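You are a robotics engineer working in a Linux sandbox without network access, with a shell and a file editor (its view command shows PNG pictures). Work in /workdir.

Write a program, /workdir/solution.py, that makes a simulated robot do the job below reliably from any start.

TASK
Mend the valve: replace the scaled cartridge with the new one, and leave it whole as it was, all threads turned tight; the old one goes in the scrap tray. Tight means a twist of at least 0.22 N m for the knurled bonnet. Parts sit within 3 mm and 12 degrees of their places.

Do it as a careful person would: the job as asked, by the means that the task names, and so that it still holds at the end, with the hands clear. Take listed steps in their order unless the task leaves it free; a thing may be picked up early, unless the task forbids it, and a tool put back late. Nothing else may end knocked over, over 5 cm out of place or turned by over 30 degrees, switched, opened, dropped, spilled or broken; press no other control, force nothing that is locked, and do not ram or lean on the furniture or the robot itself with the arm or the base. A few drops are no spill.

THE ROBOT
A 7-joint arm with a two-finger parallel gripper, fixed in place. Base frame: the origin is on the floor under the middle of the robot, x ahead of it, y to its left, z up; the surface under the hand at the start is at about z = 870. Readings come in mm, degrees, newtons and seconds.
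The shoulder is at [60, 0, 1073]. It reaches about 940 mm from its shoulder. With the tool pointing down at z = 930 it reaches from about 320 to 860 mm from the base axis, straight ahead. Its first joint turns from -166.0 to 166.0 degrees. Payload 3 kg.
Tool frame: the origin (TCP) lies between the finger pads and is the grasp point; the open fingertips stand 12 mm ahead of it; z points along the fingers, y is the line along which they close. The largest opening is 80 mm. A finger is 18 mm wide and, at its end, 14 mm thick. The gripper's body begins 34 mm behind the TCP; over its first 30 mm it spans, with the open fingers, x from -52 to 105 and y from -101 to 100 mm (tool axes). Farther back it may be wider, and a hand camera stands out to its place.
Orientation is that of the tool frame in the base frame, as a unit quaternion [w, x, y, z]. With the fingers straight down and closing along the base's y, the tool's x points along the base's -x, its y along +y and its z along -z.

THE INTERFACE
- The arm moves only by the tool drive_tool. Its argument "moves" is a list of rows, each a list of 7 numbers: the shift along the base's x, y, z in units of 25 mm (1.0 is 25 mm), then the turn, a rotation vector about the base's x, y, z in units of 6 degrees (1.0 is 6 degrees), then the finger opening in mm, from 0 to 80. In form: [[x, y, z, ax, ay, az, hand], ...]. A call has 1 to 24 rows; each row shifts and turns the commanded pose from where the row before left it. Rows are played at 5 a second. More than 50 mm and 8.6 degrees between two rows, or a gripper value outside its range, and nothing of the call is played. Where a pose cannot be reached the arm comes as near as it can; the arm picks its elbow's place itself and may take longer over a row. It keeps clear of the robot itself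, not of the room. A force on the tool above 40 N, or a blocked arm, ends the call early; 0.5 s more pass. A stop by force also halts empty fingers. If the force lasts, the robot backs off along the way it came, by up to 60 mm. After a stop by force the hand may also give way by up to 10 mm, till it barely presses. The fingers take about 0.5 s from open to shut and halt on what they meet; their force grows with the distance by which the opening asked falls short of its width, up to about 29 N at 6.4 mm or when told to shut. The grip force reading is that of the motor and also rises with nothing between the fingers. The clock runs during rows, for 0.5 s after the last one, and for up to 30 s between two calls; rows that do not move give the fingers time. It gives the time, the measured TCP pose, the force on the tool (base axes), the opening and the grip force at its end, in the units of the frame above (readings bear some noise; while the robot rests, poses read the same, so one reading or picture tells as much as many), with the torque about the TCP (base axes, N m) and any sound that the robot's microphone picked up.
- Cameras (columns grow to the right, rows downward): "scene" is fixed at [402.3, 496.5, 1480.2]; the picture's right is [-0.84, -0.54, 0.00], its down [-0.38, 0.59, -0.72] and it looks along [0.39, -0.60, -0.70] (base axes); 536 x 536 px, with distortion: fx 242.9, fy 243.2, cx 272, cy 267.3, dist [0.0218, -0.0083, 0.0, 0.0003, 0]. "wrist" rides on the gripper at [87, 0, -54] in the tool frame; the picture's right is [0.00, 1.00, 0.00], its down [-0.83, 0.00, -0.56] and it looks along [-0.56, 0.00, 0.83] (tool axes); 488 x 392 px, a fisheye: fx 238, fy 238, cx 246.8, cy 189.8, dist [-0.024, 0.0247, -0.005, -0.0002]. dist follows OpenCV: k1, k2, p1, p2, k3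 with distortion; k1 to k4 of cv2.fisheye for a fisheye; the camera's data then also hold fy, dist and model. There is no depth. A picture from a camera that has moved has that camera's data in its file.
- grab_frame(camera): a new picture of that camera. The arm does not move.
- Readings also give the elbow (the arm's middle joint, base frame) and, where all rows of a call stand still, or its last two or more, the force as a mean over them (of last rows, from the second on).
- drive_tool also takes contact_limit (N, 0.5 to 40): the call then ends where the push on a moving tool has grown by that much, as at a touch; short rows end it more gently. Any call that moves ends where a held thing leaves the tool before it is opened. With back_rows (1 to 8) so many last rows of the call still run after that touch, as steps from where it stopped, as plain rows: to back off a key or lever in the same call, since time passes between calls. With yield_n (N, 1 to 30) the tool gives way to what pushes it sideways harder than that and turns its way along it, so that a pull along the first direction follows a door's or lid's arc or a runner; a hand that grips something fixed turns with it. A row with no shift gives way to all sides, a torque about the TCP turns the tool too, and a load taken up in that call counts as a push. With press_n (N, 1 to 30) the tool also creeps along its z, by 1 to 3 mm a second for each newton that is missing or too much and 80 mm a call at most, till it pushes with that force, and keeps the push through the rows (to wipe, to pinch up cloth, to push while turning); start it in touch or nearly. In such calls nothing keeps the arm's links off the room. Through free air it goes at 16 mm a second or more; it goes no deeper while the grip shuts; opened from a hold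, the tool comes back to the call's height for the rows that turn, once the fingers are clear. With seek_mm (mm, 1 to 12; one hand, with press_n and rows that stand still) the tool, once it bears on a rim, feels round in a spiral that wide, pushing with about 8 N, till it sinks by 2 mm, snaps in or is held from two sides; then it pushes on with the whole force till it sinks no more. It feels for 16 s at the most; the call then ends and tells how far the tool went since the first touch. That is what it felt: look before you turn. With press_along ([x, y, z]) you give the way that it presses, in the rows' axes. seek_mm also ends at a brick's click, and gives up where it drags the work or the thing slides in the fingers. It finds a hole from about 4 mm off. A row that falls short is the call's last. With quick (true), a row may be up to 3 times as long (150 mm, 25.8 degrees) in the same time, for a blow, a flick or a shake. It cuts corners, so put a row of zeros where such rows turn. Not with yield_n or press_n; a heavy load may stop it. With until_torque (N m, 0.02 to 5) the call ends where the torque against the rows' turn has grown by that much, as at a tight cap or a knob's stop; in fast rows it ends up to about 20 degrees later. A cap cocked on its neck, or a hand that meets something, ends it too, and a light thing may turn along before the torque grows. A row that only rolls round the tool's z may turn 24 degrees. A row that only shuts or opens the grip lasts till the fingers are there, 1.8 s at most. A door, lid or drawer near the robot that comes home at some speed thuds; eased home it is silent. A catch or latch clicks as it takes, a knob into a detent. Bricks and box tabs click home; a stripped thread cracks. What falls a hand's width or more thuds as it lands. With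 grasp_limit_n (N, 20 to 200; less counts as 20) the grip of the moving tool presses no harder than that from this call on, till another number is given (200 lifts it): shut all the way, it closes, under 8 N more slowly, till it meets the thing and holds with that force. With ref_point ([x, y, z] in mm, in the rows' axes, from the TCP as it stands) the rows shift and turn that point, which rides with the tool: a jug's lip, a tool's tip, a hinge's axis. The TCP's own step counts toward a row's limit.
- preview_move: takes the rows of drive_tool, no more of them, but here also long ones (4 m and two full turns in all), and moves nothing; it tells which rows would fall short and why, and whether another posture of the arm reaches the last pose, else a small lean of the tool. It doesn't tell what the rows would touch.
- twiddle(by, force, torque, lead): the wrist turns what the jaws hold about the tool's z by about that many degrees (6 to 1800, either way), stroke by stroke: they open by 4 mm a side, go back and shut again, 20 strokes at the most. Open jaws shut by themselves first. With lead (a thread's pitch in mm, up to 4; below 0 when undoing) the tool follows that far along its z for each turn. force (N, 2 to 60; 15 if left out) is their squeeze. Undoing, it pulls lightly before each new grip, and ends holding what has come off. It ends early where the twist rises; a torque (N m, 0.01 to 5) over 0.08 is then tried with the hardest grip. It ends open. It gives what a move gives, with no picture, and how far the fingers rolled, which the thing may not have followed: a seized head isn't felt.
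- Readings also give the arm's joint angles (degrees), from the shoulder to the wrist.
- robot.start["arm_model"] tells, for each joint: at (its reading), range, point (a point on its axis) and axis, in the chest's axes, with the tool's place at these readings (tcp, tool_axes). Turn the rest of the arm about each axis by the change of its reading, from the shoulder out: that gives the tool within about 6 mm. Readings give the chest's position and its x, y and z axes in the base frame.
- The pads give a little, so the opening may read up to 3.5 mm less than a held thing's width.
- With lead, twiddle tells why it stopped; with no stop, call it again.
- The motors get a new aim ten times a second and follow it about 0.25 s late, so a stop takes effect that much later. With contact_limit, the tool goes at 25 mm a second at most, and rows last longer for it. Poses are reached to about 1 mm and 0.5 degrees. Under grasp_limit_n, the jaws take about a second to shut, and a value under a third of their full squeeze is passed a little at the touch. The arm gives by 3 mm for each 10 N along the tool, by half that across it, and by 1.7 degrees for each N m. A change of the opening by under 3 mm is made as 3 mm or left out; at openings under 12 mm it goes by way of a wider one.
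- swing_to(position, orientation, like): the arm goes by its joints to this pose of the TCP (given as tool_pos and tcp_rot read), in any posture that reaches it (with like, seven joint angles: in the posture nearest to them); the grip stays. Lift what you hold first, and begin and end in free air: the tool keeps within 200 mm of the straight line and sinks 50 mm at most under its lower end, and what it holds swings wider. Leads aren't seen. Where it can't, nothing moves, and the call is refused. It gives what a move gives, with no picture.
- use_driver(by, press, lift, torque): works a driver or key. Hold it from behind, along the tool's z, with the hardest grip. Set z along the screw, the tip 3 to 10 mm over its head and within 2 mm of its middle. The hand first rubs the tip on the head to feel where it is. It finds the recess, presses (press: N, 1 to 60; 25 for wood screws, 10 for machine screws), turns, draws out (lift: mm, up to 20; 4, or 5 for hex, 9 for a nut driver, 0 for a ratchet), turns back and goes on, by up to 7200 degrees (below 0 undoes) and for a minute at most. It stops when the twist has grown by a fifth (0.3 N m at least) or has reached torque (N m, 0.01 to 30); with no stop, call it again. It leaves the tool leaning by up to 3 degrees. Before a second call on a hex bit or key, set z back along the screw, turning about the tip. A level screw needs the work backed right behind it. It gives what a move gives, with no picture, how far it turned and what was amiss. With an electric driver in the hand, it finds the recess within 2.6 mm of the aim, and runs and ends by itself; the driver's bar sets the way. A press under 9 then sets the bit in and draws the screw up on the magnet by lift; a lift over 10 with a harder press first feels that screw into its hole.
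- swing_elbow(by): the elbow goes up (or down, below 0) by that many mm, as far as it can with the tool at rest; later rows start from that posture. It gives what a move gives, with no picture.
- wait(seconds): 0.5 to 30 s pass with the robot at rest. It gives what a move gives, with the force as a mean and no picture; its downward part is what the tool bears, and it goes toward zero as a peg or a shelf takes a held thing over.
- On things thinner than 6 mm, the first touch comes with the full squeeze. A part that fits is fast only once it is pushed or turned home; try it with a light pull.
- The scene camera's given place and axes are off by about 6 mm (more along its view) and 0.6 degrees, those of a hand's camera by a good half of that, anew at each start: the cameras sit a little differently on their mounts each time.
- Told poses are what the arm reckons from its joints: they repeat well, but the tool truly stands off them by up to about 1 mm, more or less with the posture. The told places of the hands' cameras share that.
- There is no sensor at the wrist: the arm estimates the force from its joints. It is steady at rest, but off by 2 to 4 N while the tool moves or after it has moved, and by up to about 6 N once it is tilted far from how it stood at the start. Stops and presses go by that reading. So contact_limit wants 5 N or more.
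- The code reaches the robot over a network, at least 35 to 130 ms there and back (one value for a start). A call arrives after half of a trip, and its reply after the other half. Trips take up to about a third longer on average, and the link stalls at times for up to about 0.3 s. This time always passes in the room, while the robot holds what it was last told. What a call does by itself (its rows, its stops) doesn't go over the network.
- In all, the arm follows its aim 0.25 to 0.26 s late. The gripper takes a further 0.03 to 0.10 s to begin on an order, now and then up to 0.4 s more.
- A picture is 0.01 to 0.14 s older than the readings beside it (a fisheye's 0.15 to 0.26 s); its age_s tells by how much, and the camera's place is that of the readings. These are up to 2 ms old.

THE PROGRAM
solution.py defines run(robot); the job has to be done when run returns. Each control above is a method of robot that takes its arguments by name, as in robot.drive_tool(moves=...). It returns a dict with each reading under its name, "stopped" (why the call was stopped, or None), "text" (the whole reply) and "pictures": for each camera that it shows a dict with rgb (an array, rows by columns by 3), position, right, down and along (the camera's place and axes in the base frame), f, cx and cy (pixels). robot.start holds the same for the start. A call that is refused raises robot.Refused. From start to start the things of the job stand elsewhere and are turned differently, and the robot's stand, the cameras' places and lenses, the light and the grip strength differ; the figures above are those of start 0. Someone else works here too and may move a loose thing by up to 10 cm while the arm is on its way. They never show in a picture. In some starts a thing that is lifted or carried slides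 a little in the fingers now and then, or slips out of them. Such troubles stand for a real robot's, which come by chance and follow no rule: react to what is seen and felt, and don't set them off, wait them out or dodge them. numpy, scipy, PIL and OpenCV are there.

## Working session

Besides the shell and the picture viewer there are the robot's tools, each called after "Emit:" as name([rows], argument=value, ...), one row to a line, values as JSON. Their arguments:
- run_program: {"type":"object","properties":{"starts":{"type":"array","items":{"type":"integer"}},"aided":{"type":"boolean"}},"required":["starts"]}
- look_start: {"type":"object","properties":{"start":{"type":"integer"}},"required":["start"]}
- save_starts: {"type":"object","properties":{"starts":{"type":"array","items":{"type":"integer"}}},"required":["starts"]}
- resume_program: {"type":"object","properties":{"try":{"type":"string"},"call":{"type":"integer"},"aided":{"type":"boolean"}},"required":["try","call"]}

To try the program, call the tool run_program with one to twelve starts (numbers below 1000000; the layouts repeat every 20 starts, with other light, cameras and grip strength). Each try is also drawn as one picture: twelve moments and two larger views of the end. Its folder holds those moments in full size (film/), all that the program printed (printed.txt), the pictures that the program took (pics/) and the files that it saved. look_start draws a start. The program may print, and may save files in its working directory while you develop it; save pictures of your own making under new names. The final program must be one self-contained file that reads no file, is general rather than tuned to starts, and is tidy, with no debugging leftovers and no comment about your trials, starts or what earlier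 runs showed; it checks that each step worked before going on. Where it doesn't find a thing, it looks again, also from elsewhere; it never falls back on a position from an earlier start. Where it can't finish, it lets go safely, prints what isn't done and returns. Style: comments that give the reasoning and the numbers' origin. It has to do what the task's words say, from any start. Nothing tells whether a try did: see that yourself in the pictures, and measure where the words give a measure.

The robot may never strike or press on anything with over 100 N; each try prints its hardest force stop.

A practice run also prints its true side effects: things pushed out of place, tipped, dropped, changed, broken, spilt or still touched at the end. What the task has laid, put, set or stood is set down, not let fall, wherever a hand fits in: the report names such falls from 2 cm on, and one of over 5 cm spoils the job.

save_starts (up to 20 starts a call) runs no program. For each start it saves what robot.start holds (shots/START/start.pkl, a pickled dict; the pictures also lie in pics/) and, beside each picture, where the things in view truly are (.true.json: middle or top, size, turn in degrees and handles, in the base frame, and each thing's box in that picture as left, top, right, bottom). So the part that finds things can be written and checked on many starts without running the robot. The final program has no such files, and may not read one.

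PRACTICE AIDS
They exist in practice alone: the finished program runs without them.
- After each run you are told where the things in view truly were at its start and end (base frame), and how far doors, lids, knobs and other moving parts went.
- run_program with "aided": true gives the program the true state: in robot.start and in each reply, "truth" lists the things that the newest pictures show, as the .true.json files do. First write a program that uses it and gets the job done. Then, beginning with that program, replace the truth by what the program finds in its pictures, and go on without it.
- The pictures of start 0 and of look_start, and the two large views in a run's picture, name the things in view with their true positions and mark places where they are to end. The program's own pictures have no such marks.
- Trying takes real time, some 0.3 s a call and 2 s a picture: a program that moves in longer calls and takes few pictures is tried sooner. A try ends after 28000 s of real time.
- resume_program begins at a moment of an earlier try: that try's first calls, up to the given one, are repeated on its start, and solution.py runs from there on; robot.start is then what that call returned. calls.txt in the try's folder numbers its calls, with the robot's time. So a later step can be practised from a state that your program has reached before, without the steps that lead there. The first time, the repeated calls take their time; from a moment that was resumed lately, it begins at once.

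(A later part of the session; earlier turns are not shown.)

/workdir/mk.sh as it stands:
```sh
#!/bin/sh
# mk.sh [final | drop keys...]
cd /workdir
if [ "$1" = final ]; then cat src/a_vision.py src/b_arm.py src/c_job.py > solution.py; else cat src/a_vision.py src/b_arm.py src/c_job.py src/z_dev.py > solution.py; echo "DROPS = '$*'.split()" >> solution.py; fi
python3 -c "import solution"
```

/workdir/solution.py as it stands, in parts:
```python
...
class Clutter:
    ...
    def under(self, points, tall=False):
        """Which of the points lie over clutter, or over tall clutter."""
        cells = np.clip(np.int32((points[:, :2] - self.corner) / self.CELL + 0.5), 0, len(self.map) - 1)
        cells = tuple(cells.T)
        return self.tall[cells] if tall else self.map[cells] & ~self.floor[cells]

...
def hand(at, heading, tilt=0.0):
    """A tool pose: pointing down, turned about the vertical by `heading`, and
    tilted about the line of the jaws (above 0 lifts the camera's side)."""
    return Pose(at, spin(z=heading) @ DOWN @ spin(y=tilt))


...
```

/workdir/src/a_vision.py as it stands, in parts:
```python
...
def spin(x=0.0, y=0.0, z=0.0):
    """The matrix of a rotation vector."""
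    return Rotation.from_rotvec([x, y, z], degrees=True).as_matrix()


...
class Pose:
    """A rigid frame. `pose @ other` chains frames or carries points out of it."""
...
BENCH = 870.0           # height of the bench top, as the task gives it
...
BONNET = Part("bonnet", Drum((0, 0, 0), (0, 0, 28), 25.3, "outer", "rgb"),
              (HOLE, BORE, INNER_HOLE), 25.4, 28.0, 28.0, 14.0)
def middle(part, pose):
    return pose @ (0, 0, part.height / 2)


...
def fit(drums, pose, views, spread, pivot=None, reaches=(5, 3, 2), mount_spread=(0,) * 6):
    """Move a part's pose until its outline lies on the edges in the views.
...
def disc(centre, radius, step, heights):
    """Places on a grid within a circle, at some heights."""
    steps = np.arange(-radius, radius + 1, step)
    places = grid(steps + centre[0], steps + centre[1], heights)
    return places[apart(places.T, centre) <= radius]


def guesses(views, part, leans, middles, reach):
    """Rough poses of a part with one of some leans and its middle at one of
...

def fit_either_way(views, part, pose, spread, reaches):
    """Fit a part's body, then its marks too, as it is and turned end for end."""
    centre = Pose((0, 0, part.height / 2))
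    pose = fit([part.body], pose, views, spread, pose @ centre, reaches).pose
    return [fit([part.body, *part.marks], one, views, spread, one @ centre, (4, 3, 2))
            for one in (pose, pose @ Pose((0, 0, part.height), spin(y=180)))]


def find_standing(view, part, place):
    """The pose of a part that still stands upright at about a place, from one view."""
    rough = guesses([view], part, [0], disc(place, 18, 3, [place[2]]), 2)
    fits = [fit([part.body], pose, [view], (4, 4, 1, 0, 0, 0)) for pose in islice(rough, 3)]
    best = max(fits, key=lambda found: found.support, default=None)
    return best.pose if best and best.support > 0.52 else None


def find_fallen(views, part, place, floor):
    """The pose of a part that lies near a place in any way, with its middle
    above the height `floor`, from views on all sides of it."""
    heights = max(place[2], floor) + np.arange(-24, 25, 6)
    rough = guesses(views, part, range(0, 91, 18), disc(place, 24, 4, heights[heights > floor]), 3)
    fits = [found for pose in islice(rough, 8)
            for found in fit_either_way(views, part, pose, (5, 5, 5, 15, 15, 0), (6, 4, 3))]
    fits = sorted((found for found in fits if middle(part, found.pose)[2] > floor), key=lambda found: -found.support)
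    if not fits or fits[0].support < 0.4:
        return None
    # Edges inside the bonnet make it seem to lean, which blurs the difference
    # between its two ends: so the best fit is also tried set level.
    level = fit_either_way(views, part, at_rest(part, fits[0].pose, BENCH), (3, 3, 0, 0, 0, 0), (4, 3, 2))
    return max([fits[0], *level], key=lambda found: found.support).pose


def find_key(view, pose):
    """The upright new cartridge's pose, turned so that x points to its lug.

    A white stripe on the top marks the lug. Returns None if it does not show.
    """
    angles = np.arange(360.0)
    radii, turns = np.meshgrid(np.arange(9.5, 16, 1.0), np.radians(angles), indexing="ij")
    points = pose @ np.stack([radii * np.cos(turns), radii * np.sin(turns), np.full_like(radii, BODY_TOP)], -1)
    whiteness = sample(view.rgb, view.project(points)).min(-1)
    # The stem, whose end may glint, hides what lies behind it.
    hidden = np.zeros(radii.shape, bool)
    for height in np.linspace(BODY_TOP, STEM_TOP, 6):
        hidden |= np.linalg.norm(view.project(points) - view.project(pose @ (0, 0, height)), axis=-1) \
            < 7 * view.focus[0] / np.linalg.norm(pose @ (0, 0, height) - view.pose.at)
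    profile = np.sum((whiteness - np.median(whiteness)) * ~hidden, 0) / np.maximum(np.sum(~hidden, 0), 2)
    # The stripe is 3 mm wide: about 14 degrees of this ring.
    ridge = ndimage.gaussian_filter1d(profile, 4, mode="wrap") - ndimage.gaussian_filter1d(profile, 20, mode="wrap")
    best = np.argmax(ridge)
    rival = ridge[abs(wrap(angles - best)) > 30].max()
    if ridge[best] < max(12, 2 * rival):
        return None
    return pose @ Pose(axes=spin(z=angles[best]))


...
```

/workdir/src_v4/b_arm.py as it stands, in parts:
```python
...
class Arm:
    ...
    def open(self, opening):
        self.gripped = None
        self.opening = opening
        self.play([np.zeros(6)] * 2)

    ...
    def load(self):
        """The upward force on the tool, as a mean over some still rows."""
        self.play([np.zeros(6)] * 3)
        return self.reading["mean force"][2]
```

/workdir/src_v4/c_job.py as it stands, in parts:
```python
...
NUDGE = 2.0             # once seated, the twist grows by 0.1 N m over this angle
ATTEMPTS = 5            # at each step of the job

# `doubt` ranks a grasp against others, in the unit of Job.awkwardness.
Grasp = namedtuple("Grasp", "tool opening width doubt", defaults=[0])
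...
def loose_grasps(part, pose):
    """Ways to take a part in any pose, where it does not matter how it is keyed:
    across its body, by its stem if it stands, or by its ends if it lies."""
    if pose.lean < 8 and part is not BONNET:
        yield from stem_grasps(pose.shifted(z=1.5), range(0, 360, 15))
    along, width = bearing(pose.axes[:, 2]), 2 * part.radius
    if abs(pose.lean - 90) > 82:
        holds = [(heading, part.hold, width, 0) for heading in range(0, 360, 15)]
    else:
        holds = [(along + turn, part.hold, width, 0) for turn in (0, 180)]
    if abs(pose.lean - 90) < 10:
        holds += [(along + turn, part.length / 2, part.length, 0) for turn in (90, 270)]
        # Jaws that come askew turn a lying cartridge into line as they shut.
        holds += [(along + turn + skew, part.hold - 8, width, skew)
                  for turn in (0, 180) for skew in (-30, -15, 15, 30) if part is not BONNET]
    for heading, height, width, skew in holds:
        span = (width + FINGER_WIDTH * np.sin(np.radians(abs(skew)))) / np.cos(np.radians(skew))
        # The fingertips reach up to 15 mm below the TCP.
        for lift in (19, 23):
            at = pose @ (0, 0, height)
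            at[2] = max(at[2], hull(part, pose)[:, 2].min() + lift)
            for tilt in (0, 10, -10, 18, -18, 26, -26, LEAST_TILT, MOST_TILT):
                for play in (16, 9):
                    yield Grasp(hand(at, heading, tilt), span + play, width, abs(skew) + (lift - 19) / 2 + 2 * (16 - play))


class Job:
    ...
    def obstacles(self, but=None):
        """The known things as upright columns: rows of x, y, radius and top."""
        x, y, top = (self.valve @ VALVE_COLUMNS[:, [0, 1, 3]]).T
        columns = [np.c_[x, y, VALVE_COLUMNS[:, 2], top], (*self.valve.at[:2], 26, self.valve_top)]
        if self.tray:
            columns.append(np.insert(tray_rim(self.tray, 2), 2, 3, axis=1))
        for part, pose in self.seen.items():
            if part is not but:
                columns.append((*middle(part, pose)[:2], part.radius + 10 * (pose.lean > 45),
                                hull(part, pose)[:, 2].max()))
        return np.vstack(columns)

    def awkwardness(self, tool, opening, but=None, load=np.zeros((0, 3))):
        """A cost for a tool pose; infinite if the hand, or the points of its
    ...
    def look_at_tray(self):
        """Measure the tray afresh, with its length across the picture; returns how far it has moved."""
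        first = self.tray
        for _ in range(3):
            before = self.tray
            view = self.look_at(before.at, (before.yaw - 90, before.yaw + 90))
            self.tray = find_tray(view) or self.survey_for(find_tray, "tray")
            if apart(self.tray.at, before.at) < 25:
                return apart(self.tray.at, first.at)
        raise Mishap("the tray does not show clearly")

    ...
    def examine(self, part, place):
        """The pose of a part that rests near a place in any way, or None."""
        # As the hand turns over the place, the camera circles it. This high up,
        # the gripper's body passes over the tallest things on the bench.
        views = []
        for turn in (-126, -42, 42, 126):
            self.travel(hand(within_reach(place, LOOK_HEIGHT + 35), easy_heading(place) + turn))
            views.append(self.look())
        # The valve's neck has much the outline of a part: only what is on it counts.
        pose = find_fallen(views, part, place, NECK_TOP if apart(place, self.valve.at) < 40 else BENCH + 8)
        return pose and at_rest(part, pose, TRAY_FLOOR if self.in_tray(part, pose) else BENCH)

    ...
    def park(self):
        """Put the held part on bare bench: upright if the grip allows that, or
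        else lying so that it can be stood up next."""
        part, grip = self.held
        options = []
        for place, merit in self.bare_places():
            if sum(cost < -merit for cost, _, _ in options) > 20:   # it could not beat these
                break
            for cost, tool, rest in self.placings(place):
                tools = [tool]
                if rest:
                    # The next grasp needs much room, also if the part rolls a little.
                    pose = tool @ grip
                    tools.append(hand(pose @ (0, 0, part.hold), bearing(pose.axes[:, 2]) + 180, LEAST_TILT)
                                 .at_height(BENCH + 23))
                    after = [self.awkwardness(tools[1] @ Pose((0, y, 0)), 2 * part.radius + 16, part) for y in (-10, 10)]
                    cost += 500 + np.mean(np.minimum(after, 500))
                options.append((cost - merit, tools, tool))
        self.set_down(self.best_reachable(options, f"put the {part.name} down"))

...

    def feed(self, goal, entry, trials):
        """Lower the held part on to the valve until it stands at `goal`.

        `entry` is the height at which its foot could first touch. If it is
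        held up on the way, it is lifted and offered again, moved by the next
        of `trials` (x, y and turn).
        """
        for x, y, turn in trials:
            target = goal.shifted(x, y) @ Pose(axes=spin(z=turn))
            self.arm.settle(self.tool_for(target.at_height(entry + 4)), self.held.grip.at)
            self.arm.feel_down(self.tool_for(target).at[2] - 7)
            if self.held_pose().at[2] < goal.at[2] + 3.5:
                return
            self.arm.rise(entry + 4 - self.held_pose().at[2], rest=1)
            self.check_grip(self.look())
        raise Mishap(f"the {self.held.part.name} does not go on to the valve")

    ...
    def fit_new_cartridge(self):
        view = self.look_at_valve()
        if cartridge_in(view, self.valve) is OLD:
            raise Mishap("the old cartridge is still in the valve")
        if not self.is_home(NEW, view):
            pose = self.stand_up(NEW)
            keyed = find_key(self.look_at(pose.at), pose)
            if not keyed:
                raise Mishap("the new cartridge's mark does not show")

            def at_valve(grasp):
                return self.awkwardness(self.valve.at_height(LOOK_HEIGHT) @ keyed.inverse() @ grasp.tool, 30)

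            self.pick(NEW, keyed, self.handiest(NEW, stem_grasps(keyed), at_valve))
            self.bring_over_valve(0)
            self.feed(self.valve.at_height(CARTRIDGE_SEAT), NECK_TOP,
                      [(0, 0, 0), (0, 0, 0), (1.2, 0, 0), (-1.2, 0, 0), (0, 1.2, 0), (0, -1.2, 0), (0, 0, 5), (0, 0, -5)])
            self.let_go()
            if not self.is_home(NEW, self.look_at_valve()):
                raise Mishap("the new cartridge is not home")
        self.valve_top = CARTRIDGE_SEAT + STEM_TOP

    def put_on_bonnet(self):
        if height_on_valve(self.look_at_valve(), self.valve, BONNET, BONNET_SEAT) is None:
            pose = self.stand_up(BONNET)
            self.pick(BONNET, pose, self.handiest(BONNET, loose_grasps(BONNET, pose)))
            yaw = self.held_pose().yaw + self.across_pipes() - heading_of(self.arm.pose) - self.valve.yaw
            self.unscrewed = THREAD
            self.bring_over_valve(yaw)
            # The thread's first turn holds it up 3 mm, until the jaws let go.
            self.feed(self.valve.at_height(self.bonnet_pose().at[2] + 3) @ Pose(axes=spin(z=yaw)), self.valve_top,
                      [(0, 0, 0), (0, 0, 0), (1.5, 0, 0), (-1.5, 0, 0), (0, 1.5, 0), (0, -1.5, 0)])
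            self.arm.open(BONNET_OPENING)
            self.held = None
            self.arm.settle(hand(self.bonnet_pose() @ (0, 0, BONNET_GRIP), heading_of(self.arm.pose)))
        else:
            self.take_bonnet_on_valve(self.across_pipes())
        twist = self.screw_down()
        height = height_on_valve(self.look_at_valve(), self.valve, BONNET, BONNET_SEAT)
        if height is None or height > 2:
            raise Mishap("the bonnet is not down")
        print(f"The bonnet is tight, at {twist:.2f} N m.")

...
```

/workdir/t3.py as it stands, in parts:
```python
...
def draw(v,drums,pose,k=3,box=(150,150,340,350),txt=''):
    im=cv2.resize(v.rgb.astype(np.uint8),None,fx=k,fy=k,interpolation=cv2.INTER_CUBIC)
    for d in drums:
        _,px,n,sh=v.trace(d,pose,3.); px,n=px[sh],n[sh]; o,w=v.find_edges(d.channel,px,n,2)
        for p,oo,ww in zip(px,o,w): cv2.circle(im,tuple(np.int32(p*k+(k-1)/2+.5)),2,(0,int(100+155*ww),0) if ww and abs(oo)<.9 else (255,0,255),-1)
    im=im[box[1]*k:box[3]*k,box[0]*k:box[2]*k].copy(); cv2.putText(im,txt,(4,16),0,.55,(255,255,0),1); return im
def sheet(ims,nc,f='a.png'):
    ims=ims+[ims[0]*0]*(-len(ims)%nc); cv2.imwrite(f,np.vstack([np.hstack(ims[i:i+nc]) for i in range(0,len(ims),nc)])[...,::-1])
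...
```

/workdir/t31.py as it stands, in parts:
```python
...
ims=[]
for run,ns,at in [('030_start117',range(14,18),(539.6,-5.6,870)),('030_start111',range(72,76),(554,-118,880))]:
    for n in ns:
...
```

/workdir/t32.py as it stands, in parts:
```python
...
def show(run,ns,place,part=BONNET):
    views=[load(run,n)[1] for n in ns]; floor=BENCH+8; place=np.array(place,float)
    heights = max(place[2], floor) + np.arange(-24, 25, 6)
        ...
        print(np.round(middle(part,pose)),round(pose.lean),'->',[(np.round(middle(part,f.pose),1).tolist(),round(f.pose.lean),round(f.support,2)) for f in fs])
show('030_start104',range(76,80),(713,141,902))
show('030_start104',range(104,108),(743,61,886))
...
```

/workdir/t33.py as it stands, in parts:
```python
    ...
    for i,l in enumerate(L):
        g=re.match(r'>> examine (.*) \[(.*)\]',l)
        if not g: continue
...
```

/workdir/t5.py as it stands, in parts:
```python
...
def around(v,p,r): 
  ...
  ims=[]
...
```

View /workdir/a.png

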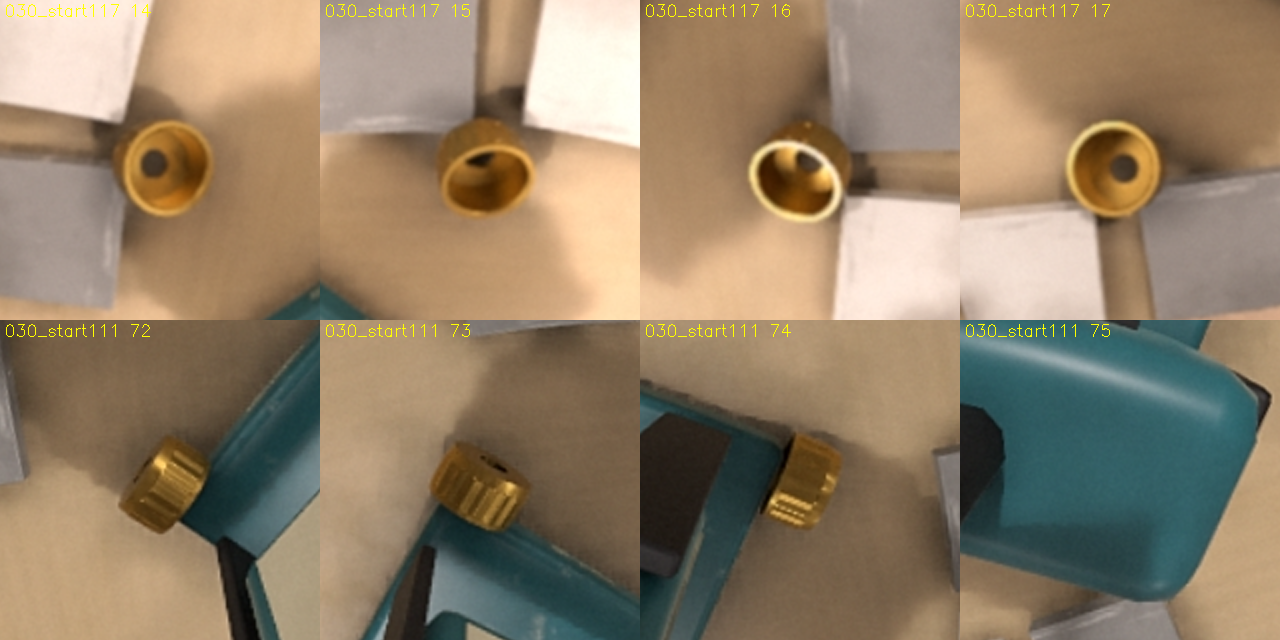

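```bash
cd /workdir && grep -n ">> examine" runs/030_start117/log.txt | head -2; python3 - <<'E'
import re
s=open('/workdir/t32.py').read().split("show('030_start104',range(76")[0]
exec(s)
L=[l for l in open('runs/030_start117/log.txt') if l.startswith('>> examine')][0]
show('030_start117',range(14,18),eval(L[L.index('['):]))
E
```

```text
118:>> examine bonnet [545.0, -4.0, 886.0]
152:>> examine new cartridge [455.0, 312.0, 886.0]
[541.  -4. 892.] 18 -> [([538.0, -4.1, 886.7], 13, np.float32(0.34)), ([537.5, -4.5, 888.4], 167, np.float32(0.33))]
[541.  -4. 892.] 18 -> [([539.7, -5.5, 887.1], 16, np.float32(0.43)), ([539.5, -5.8, 887.9], 167, np.float32(0.35))]
[541.  -4. 892.] 18 -> [([538.2, -3.0, 887.3], 14, np.float32(0.44)), ([537.7, -3.3, 887.7], 172, np.float32(0.33))]
[541.  -4. 892.] 36 -> [([539.3, -2.6, 889.5], 21, np.float32(0.39)), ([539.4, -3.7, 892.0], 153, np.float32(0.3))]
[541.  -4. 892.] 36 -> [([538.1, -3.8, 886.4], 11, np.float32(0.4)), ([537.3, -4.4, 888.8], 167, np.float32(0.36))]
[541.  -4. 886.] 54 -> [([537.8, -4.3, 887.0], 14, np.float32(0.37)), ([539.0, -5.1, 893.6], 161, np.float32(0.39))]
[541.  -4. 880.] 18 -> [([539.2, -4.2, 886.1], 9, np.float32(0.41)), ([538.8, -3.7, 887.5], 172, np.float32(0.31))]
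[541.   0. 892.] 54 -> [([538.5, -1.1, 891.9], 58, np.float32(0.37)), ([538.0, -1.6, 893.9], 126, np.float32(0.38))]
```

```bash
cd /workdir && cat > t32.py <<'E'
from t5 import *
def show(run,ns,place,part=BONNET):
    views=[load(run,n)[1] for n in ns]; floor=BENCH+8; place=np.array(place,float)
    heights = max(place[2], floor) + np.arange(-24, 25, 6)
    rough = guesses(views, part, range(0, 91, 18), disc(place, 24, 4, heights[heights > floor]), 3)
    centre = Pose((0, 0, part.height / 2))
    for pose in islice(rough,8):
        fs=[fit([part.body, *part.marks], one, views, (5,5,5,15,15,0), one @ centre, (6,4, 3, 2)) for one in (pose, pose @ Pose((0, 0, part.height), spin(y=180)))]
        print(np.round(middle(part,pose)),round(pose.lean),'->',[(np.round(middle(part,f.pose),1).tolist(),round(f.pose.lean),round(float(f.support),2)) for f in fs])
    print()
show('030_start117',range(14,18),(545,-4,886))
show('030_start104',range(76,80),(713,141,902))
show('030_start104',range(86,90),(707,141,902))
d,v=load('030_start117',17); print(d['truth']['knurled bonnet'])
E
python3 t32.py
```

```text
[541.  -4. 892.] 18 -> [([538.1, -4.0, 886.6], 12, 0.37), ([539.8, -3.9, 895.2], 158, 0.63)]
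[541.  -4. 892.] 18 -> [([539.7, -5.5, 887.3], 15, 0.36), ([538.8, -4.4, 895.6], 165, 0.43)]
[541.  -4. 892.] 18 -> [([538.3, -2.8, 887.4], 16, 0.48), ([539.6, -3.9, 893.2], 171, 0.37)]
[541.  -4. 892.] 36 -> [([539.2, -2.7, 889.7], 21, 0.35), ([537.9, -4.6, 893.9], 153, 0.32)]
[541.  -4. 892.] 36 -> [([538.2, -6.0, 888.9], 15, 0.34), ([539.8, -3.9, 895.0], 158, 0.6)]
[541.  -4. 886.] 54 -> [([539.2, -5.2, 892.8], 44, 0.27), ([539.2, -3.7, 895.3], 144, 0.41)]
[541.  -4. 880.] 18 -> [([539.4, -3.6, 886.4], 12, 0.42), ([539.2, -5.0, 887.6], 171, 0.34)]
[541.   0. 892.] 54 -> [([538.2, -1.4, 891.1], 59, 0.35), ([538.1, -2.0, 894.9], 125, 0.38)]

[717. 137. 884.] 18 -> [([714.5, 138.0, 882.0], 11, 0.51), ([715.9, 137.8, 886.1], 179, 0.64)]
[713. 137. 884.] 18 -> [([714.4, 138.0, 881.9], 10, 0.52), ([716.0, 137.8, 886.1], 179, 0.65)]
[717. 137. 884.] 18 -> [([714.5, 137.9, 881.8], 11, 0.55), ([715.9, 137.8, 886.2], 179, 0.63)]
[717. 137. 884.] 54 -> [([716.1, 138.8, 885.3], 58, 0.39), ([717.6, 137.7, 886.0], 134, 0.42)]
[717. 137. 890.] 54 -> [([715.9, 137.8, 886.0], 57, 0.41), ([715.7, 136.9, 885.4], 127, 0.44)]
[713. 137. 884.] 54 -> [([713.6, 135.6, 884.4], 58, 0.37), ([714.8, 136.6, 884.7], 130, 0.42)]
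[713. 137. 884.] 36 -> [([713.5, 138.9, 883.9], 37, 0.42), ([714.6, 138.9, 884.3], 170, 0.53)]
[717. 137. 890.] 36 -> [([716.1, 138.5, 886.6], 40, 0.42), ([716.0, 137.8, 886.4], 178, 0.63)]

[711. 141. 884.] 18 -> [([707.4, 139.9, 881.7], 8, 0.53), ([709.1, 139.7, 886.3], 179, 0.66)]
[707. 137. 890.] 18 -> [([707.3, 139.8, 881.8], 6, 0.54), ([709.0, 139.7, 886.6], 178, 0.67)]
[711. 137. 890.] 54 -> [([708.8, 139.2, 886.6], 57, 0.41), ([710.1, 138.8, 888.5], 130, 0.45)]
[707. 137. 890.] 54 -> [([705.4, 138.4, 885.7], 60, 0.39), ([706.2, 137.9, 888.1], 122, 0.42)]
[707. 141. 884.] 36 -> [([706.9, 141.1, 883.2], 35, 0.42), ([707.3, 141.5, 886.3], 165, 0.44)]
[703. 141. 890.] 54 -> [([702.2, 139.7, 892.6], 66, 0.41), ([703.5, 140.8, 887.9], 124, 0.35)]
[703. 141. 890.] 36 -> [([704.8, 140.4, 885.0], 16, 0.42), ([705.7, 140.5, 882.8], 168, 0.5)]
[707. 141. 884.] 36 -> [([707.2, 140.2, 884.7], 32, 0.44), ([707.6, 140.6, 884.0], 171, 0.52)]

{'name': 'knurled bonnet', 'centre': [539.0, -5.0, 892.0], 'size': [51.0, 51.0, 28.0], 'yaw': 144.0, 'tilt': 155, 'foot_top_z': [866.0, 919.0]}
```

```bash
cd /workdir && python3 - <<'E'
p='src/a_vision.py'; s=open(p).read()
a=s.index('def fit_either_way'); b=s.index('def find_standing')
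s=s[:a]+s[b:]
old=s[s.index('    fits = [found for pose in islice(rough, 8)'):s.index('def find_key')]
new='''    centre, end_for_end = Pose((0, 0, part.height / 2)), Pose((0, 0, part.height), spin(y=180))
    fits = [fit([part.body, *part.marks], one, views, (5, 5, 5, 15, 15, 0), one @ centre, (6, 4, 3, 2))
            for pose in islice(rough, 8) for one in (pose, pose @ end_for_end)]
    best = max((found for found in fits if middle(part, found.pose)[2] > floor),
               key=lambda found: found.support, default=None)
    return best.pose if best and best.support > 0.4 else None


'''
s=s.replace(old,new); open(p,'w').write(s)
E
grep -n fit_either_way src/*.py; ./mk.sh; (python3 t33.py 0 2 022 023 024 025 026 027 028 029 030 > o0.txt 2>&1 & python3 t33.py 1 2 022 023 024 025 026 027 028 029 030 > o1.txt 2>&1; wait); cat o0.txt o1.txt | cut -c1-3 | sort | uniq -c; grep -hv '^ok' o0.txt o1.txt
```

```text
Still running in the background as job /tmp/bash_jobs.1000/1d48a6bce421 (pid 8028).
```

```bash
cat /tmp/bash_jobs.1000/1d48a6bce421/stdout
```

```text
     14 BAD
    155 ok 
BAD 022_start16 21 old cartridge truth [554.0, 175.0, 972.0] 0 near None | was None 
BAD 022_start16 40 old cartridge truth [554.0, 175.0, 972.0] 0 near None | was None 
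BAD 022_start5 13 bonnet truth [604.0, 225.0, 1027.0] 0 near None | was None 
BAD 022_start5 32 new cartridge truth [531.0, 319.0, 900.0] 0 near None | was None 
BAD 025_start2 23 old cartridge truth [645.0, 450.0, 886.0] 90 near e 24.2 lean 133 | was <[647.6, 446.2, 920.0] yaw 134.7 lean 151.8> 
BAD 025_start2 97 old cartridge truth [623.0, 404.0, 899.0] 94 near e 10.9 lean 23 | was <[624.2, 411.0, 890.3] yaw -105.0 lean 36.5> 
BAD 025_start2 111 old cartridge truth [616.0, 415.0, 897.0] 93 near e 12.3 lean 32 | was <[625.7, 429.5, 883.7] yaw -134.4 lean 33.5> 
BAD 030_start111 72 bonnet truth [554.0, -118.0, 896.0] 90 near None | was None 
BAD 022_start4 35 new cartridge truth [657.0, 226.0, 972.0] 0 near None | was None 
BAD 022_start5 21 old cartridge truth [603.0, 225.0, 972.0] 0 near None | was <[616.9, 219.2, 938.5] yaw 150.3 lean 24.1> 
BAD 025_start2 104 old cartridge truth [616.0, 415.0, 897.0] 93 near e 11.9 lean 144 | was <[625.6, 431.1, 885.0] yaw -120.0 lean 36.0> 
BAD 030_start104 86 bonnet truth [715.0, 138.0, 891.0] 180 near e 9.4 lean 180 | was <[707.4, 139.8, 870.0] yaw -166.1 lean 0.0> 
BAD 030_start111 88 bonnet truth [554.0, -118.0, 896.0] 90 near None | was None 
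BAD 030_start111 108 bonnet truth [547.0, -108.0, 895.0] 90 near None | was None 
```

```bash
cd /workdir && cat > t31.py <<'E'
from t5 import *
ims=[]
for run,ns,at in [('025_start2',range(23,27),(645,450,886)),('025_start2',range(97,101),(623,404,899)),('025_start2',range(111,115),(616,415,897))]:
    for n in ns:
        d,v=load(run,n); p=Pose(at)
        ims.append(draw(v,[],p,k=2,box=around(v,p.at,80),txt=f'{run} {n}'))
sheet(ims,4)
E
python3 t31.py
```

```text
(no output)
```

View /workdir/a.png

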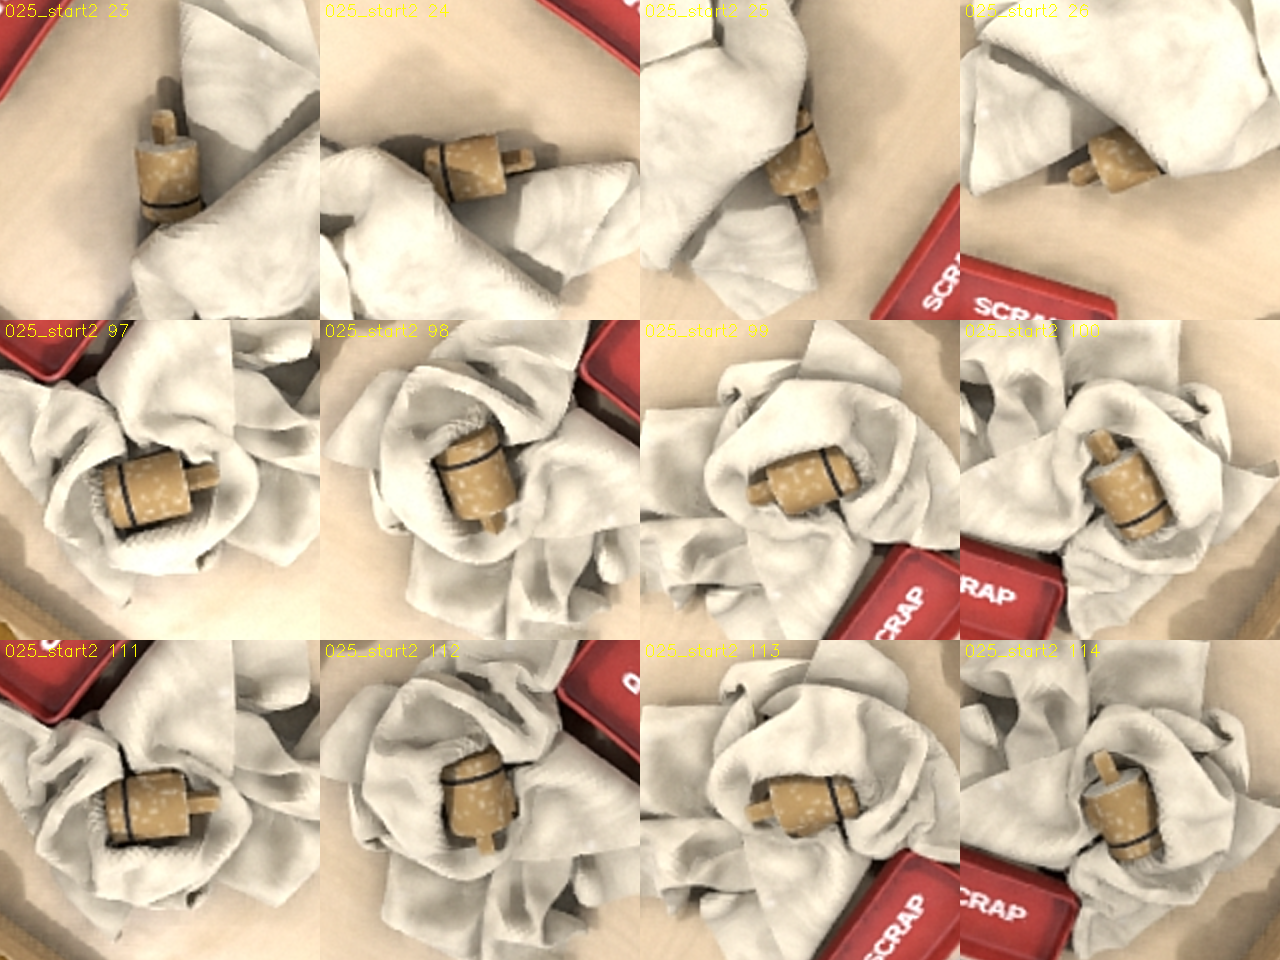

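```bash
cd /workdir && grep -n "stopped\|!!\|>> examine\|LEADS\|get_bear" runs/030_start111/log.txt | cut -c1-260 | tail -32; python3 - <<'E'
import pickle,glob
d=pickle.load(open('/workdir/runs/030_start111/05.pkl','rb'))
for k,v in d['truth'].items(): print(k,v)
E
cat runs/030_start111/printed.txt | tail -12
```

```text
594:!! stand_up the bonnet was not found
595:!! put_on_bonnet the bonnet was not found
616:LEADS bonnet [[561.0, -124.0, 886.0], [501.0, 226.0, 926.0], [541.0, 226.0, 934.0], [836.0, 181.0, 958.0]] truth [554.0, -118.0, 896.0]
617:>> examine bonnet [561.0, -124.0, 886.0]
628:>> examine bonnet [836.0, 181.0, 958.0]
639:>> examine bonnet [501.0, 226.0, 926.0]
650:>> examine bonnet [541.0, 226.0, 934.0]
661:!! locate the bonnet was not found
662:!! stand_up the bonnet was not found
663:!! put_on_bonnet the bonnet was not found
684:LEADS bonnet [[561.0, -124.0, 886.0], [501.0, 221.0, 926.0], [551.0, 231.0, 926.0], [511.0, 261.0, 918.0]] truth [554.0, -118.0, 896.0]
685:>> examine bonnet [561.0, -124.0, 886.0]
696:>> examine bonnet [551.0, 231.0, 926.0]
707:>> examine bonnet [501.0, 221.0, 926.0]
718:>> examine bonnet [511.0, 261.0, 918.0]
729:!! locate the bonnet was not found
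730:!! stand_up the bonnet was not found
731:!! put_on_bonnet the bonnet was not found
752:LEADS bonnet [[551.0, -109.0, 886.0], [516.0, 241.0, 886.0], [546.0, 226.0, 926.0], [511.0, 201.0, 902.0]] truth [547.0, -108.0, 895.0]
753:>> examine bonnet [551.0, -109.0, 886.0]
791:#482 t828.8 15r conta [589.9, 27.0, 900.3] h-45.1 l24.1 F [-1.6, -1.2, -1.3] Mz 0.0 w 50.1 K[589,27,900]48/88 S[424,475,904]-55/0 N[504,226,973]-89/0 V[505,226,920]-90 stopped in row 10: the arm was blocked; the commanded pose is now the 
792:#483 t830.3 7r conta [592.0, 26.0, 898.5] h-45.4 l24.2 F [-1.2, 0.0, -1.5] Mz -0.07 w 50.1 K[591,26,898]47/88 S[424,475,904]-55/0 N[505,226,972]-89/0 V[506,226,920]-90 stopped in row 5: the arm was blocked (forearm on something outside); 
793:#484 t831.7 6r conta [593.9, 25.3, 896.7] h-45.9 l24.3 F [-1.6, 0.1, -1.6] Mz -0.05 w 50.1 K[593,26,897]47/88 S[424,475,904]-55/0 N[505,227,973]-89/0 V[506,226,920]-90 stopped in row 5: the arm was blocked (forearm on something outside); 
794:#485 t833.3 5r conta [593.9, 24.3, 895.7] h-46.1 l24.4 F [-0.8, 1.1, -3.4] Mz -0.09 w 50.1 K[593,24,896]46/88 S[424,475,904]-55/0 N[506,227,973]-89/0 V[506,226,920]-90 stopped in row 5: the force on the tool changed by as much as was aske
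795:#486 t834.8 5r conta [595.8, 23.6, 895.6] h-46.4 l24.8 F [-0.8, 1.5, -1.1] Mz -0.05 w 50.1 K[595,24,896]46/88 S[424,475,904]-55/0 N[506,227,973]-89/0 V[507,227,920]-90 stopped in row 5: the arm was blocked (forearm on something outside); 
802:>> examine bonnet [590.0, 25.0, 895.0]
826:#507 t876.7 11r conta [598.6, 25.3, 933.1] h-47.3 l33.1 F [-2.3, 0.9, -0.3] Mz -0.13 w 67.0 K[596,25,896]43/90 S[424,475,904]-55/0 N[507,227,973]-89/1 V[508,227,920]-90 stopped in row 4: the arm was blocked (forearm on something outside); 
827:#508 t877.8 10r conta [600.4, 25.5, 932.8] h-47.3 l33.3 F [-2.0, 1.7, -0.5] Mz -0.14 w 67.0 K[596,25,896]43/90 S[424,475,904]-55/0 N[508,228,973]-89/1 V[509,227,920]-90 stopped in row 3: the arm was blocked (forearm on something outside); 
828:!! close_on the fingers met something at the bonnet
829:!! pick the fingers met something at the bonnet
830:!! stand_up the fingers met something at the bonnet
831:!! put_on_bonnet the fingers met something at the bonnet
new cartridge {'name': 'new cartridge', 'centre': [418.0, 328.0, 900.0], 'size': [35.0, 38.0, 61.0], 'yaw': 47.0, 'tilt': 0, 'foot_top_z': [870.0, 931.0]}
knurled bonnet {'name': 'knurled bonnet', 'centre': [505.0, 225.0, 973.0], 'size': [51.0, 51.0, 28.0], 'yaw': -90.0, 'tilt': 0, 'foot_top_z': [959.0, 987.0]}
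scaled cartridge {'name': 'scaled cartridge', 'centre': [504.0, 225.0, 972.0], 'size': [35.0, 38.0, 61.0], 'yaw': -90.0, 'tilt': 0, 'foot_top_z': [942.0, 1003.0]}
tray {'name': 'tray', 'top': [421.0, 474.0, 874.0], 'size': [124.0, 69.0], 'yaw': -87.0}
flood light head {'name': 'flood light head', 'centre': [658.0, -94.0, 1023.0], 'handles': [[658.0, -94.0, 1120.0]], 'moves': 'turns', 'axis': [0.64, 0.77, 0.0], 'pivot': [658.0, -94.0, 1020.0], 'now': 0.0, 'shut_open': [0.0, 60.0]}
shower valve {'name': 'shower valve', 'centre': [505.0, 225.0, 920.0], 'size': [92.0, 240.0, 100.0], 'yaw': -90.0, 'tilt': 0, 'foot_top_z': [870.0, 970.0]}
stone sample {'name': 'stone sample', 'centre': [421.0, -62.0, 878.0], 'size': [100.0, 100.0, 16.0], 'yaw': -90.0, 'tilt': 0, 'foot_top_z': [870.0, 886.0]}
scrap tray {'name': 'scrap tray', 'centre': [421.0, 474.0, 881.0], 'size': [130.0, 75.0, 22.0], 'yaw': -87.0, 'tilt': 0, 'foot_top_z': [870.0, 892.0]}
canvas drop cloth {'name': 'canvas drop cloth', 'centre': [617.0, 445.0, 891.0], 'corners': [[608.0, 323.0, 879.0], [664.0, 307.0, 889.0], [680.0, 527.0, 888.0], [512.0, 581.0, 872.0]], 'top_z': 939.0, 'own_corners': [[594.0, 453.0, 872.0], [672.0, 321.0, 871.0], [611.0, 395.0, 928.0], [512.0, 581.0, 872.0]], 'lies_open': 0.17}
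shower valve leaflet {'name': 'shower valve leaflet', 'centre': [812.0, 444.0, 1003.0], 'size': [420.0, 193.0, 265.0], 'yaw': -89.0, 'tilt': 0, 'foot_top_z': [870.0, 1135.0]}
island cabinet drawer {'name': 'island cabinet drawer', 'centre': [531.0, 450.0, 740.0], 'handles': [[288.0, 450.0, 764.0]], 'moves': 'slides', 'axis': [-1.0, 0.0, 0.0], 'now': 0.0, 'shut_open': [0.0, 400.0]}
flood light {'name': 'flood light', 'centre': [708.0, -136.0, 955.0], 'size': [200.0, 230.0, 170.0], 'yaw': -130.0, 'tilt': 0, 'foot_top_z': [870.0, 1040.0]}
Trouble: the part slipped out of the fingers.
DROP o
Trouble: the part slipped out of the fingers.
DROP n
Trouble: the part slipped out of the fingers.
DROP b2
Trouble: the part slipped out of the fingers.
Trouble: the bonnet was not found.
Trouble: the bonnet was not found.
Trouble: the bonnet was not found.
Trouble: the fingers met something at the bonnet.
Not done: screw the bonnet on tight.
```

```bash
cd /workdir && python3 - <<'E'
p='src/c_job.py'; s=open(p).read()
def rep(a,b):
    global s
    assert s.count(a)==1,a
    s=s.replace(a,b)
rep('''        """The pose of a part that rests near a place in any way, or None."""
        # As the hand turns over the place, the camera circles it. This high up,
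        # the gripper's body passes over the tallest things on the bench.
''','''        """The pose of a part that rests near a place in any way, or None."""
        if self.clutter.under(place[None], tall=True):
            return None     # the fingers would strike what stands there
        # As the hand turns over the place, the camera circles it. This high up,
        # the gripper's body passes over the tallest things on the bench.
''')
rep('''                for play in (16, 9):
                    yield Grasp(hand(at, heading, tilt), span + play, width, abs(skew) + (lift - 19) / 2 + 2 * (16 - play))
''','''                for play in (16, 9):
                    doubt = abs(skew) + (lift - 19) / 2 + 2 * (16 - play)
                    yield Grasp(hand(at, heading, tilt), span + play, width, doubt)
''')
rep('''                    after = [self.awkwardness(tools[1] @ Pose((0, y, 0)), 2 * part.radius + 16, part) for y in (-10, 10)]
''','''                    after = [self.awkwardness(tools[1] @ Pose((0, roll, 0)), 2 * part.radius + 16, part)
                             for roll in (-10, 10)]
''')
rep('''        """Measure the tray afresh, with its length across the picture; returns how far it has moved."""
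''','''        """Measure the tray afresh, from across it; returns how far it has moved."""
''')
open(p,'w').write(s)
E
./mk.sh final; awk 'length>120{print FILENAME": "FNR": "$0}' solution.py; python3 -m pyflakes solution.py 2>&1 | head; python3 - <<'E'
import ast,re
src=open('/workdir/solution.py').read(); t=ast.parse(src)
names=set()
for n in ast.walk(t):
    if isinstance(n,(ast.FunctionDef,ast.ClassDef)): names.add(n.name)
    if isinstance(n,ast.Name) and isinstance(n.ctx,ast.Store): names.add(n.id)
    if isinstance(n,ast.Attribute) and isinstance(n.ctx,ast.Store): names.add(n.attr)
    if isinstance(n,ast.arg): names.add(n.arg)
    if isinstance(n,ast.alias): names.add(n.asname or n.name)
loads={n.id for n in ast.walk(t) if isinstance(n,ast.Name) and isinstance(n.ctx,ast.Load)}|{n.attr for n in ast.walk(t) if isinstance(n,ast.Attribute) and isinstance(n.ctx,ast.Load)}
print(names-loads)
E
```

```text
solution.py: 1414:                       [(0, 0, 0), (0, 0, 0), (1.2, 0, 0), (-1.2, 0, 0), (0, 1.2, 0), (0, -1.2, 0), (0, 0, 5), (0, 0, -5)])
python3.13: No module named pyflakes
{'_', '__init__', '__matmul__', 'run'}
```

```bash
cd /workdir && python3 - <<'E'
p='src/c_job.py'; s=open(p).read()
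def rep(a,b):
    global s
    assert s.count(a)==1,a
    s=s.replace(a,b)
rep('''ATTEMPTS = 5            # at each step of the job
''','''# Offsets (x, y and turn) at which a part is offered to the valve until it goes on.
# The first comes twice, as each try measures the grip anew; the others span the aim's error.
OFFERS = ((0, 0, 0), (0, 0, 0), (1.3, 0, 0), (-1.3, 0, 0), (0, 1.3, 0), (0, -1.3, 0), (0, 0, 5), (0, 0, -5))
ATTEMPTS = 5            # at each step of the job
''')
rep('''    def feed(self, goal, entry, trials):
        """Lower the held part on to the valve until it stands at `goal`.

        `entry` is the height at which its foot could first touch. If it is
        held up on the way, it is lifted and offered again, moved by the next
        of `trials` (x, y and turn).
        """
        for x, y, turn in trials:
''','''    def feed(self, goal, entry):
        """Lower the held part on to the valve until it stands at `goal`.

        `entry` is the height at which its foot could first touch. If it is
        held up on the way, it is lifted and offered again.
        """
        for x, y, turn in OFFERS:
''')
rep('''NECK_TOP,
                      [(0, 0, 0), (0, 0, 0), (1.2, 0, 0), (-1.2, 0, 0), (0, 1.2, 0), (0, -1.2, 0), (0, 0, 5), (0, 0, -5)])
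''','''NECK_TOP)
''')
rep('''self.valve_top,
                      [(0, 0, 0), (0, 0, 0), (1.5, 0, 0), (-1.5, 0, 0), (0, 1.5, 0), (0, -1.5, 0)])
''','''self.valve_top)
''')
open(p,'w').write(s)
E
./mk.sh final; awk 'length>120{print FILENAME": "FNR": "$0}' solution.py; grep -n "LOG\|pickle\|truth\|open(" solution.py; wc -l solution.py
```

```text
731:    def open(self, opening):
1088:        self.arm.open(grasp.opening)
1122:        self.arm.open(self.arm.gripped + (12 if self.arm.gripped > 20 else 22))
1246:        self.arm.open(grasp.opening)
1253:        self.arm.open(BONNET_OPENING)
1321:        self.arm.open(BONNET_OPENING)
1384:            self.arm.open(grasp.opening)
1430:            self.arm.open(BONNET_OPENING)
1449:                self.arm.open(min(self.arm.reading["grip_width"] + 14, 80))
1478 solution.py
```

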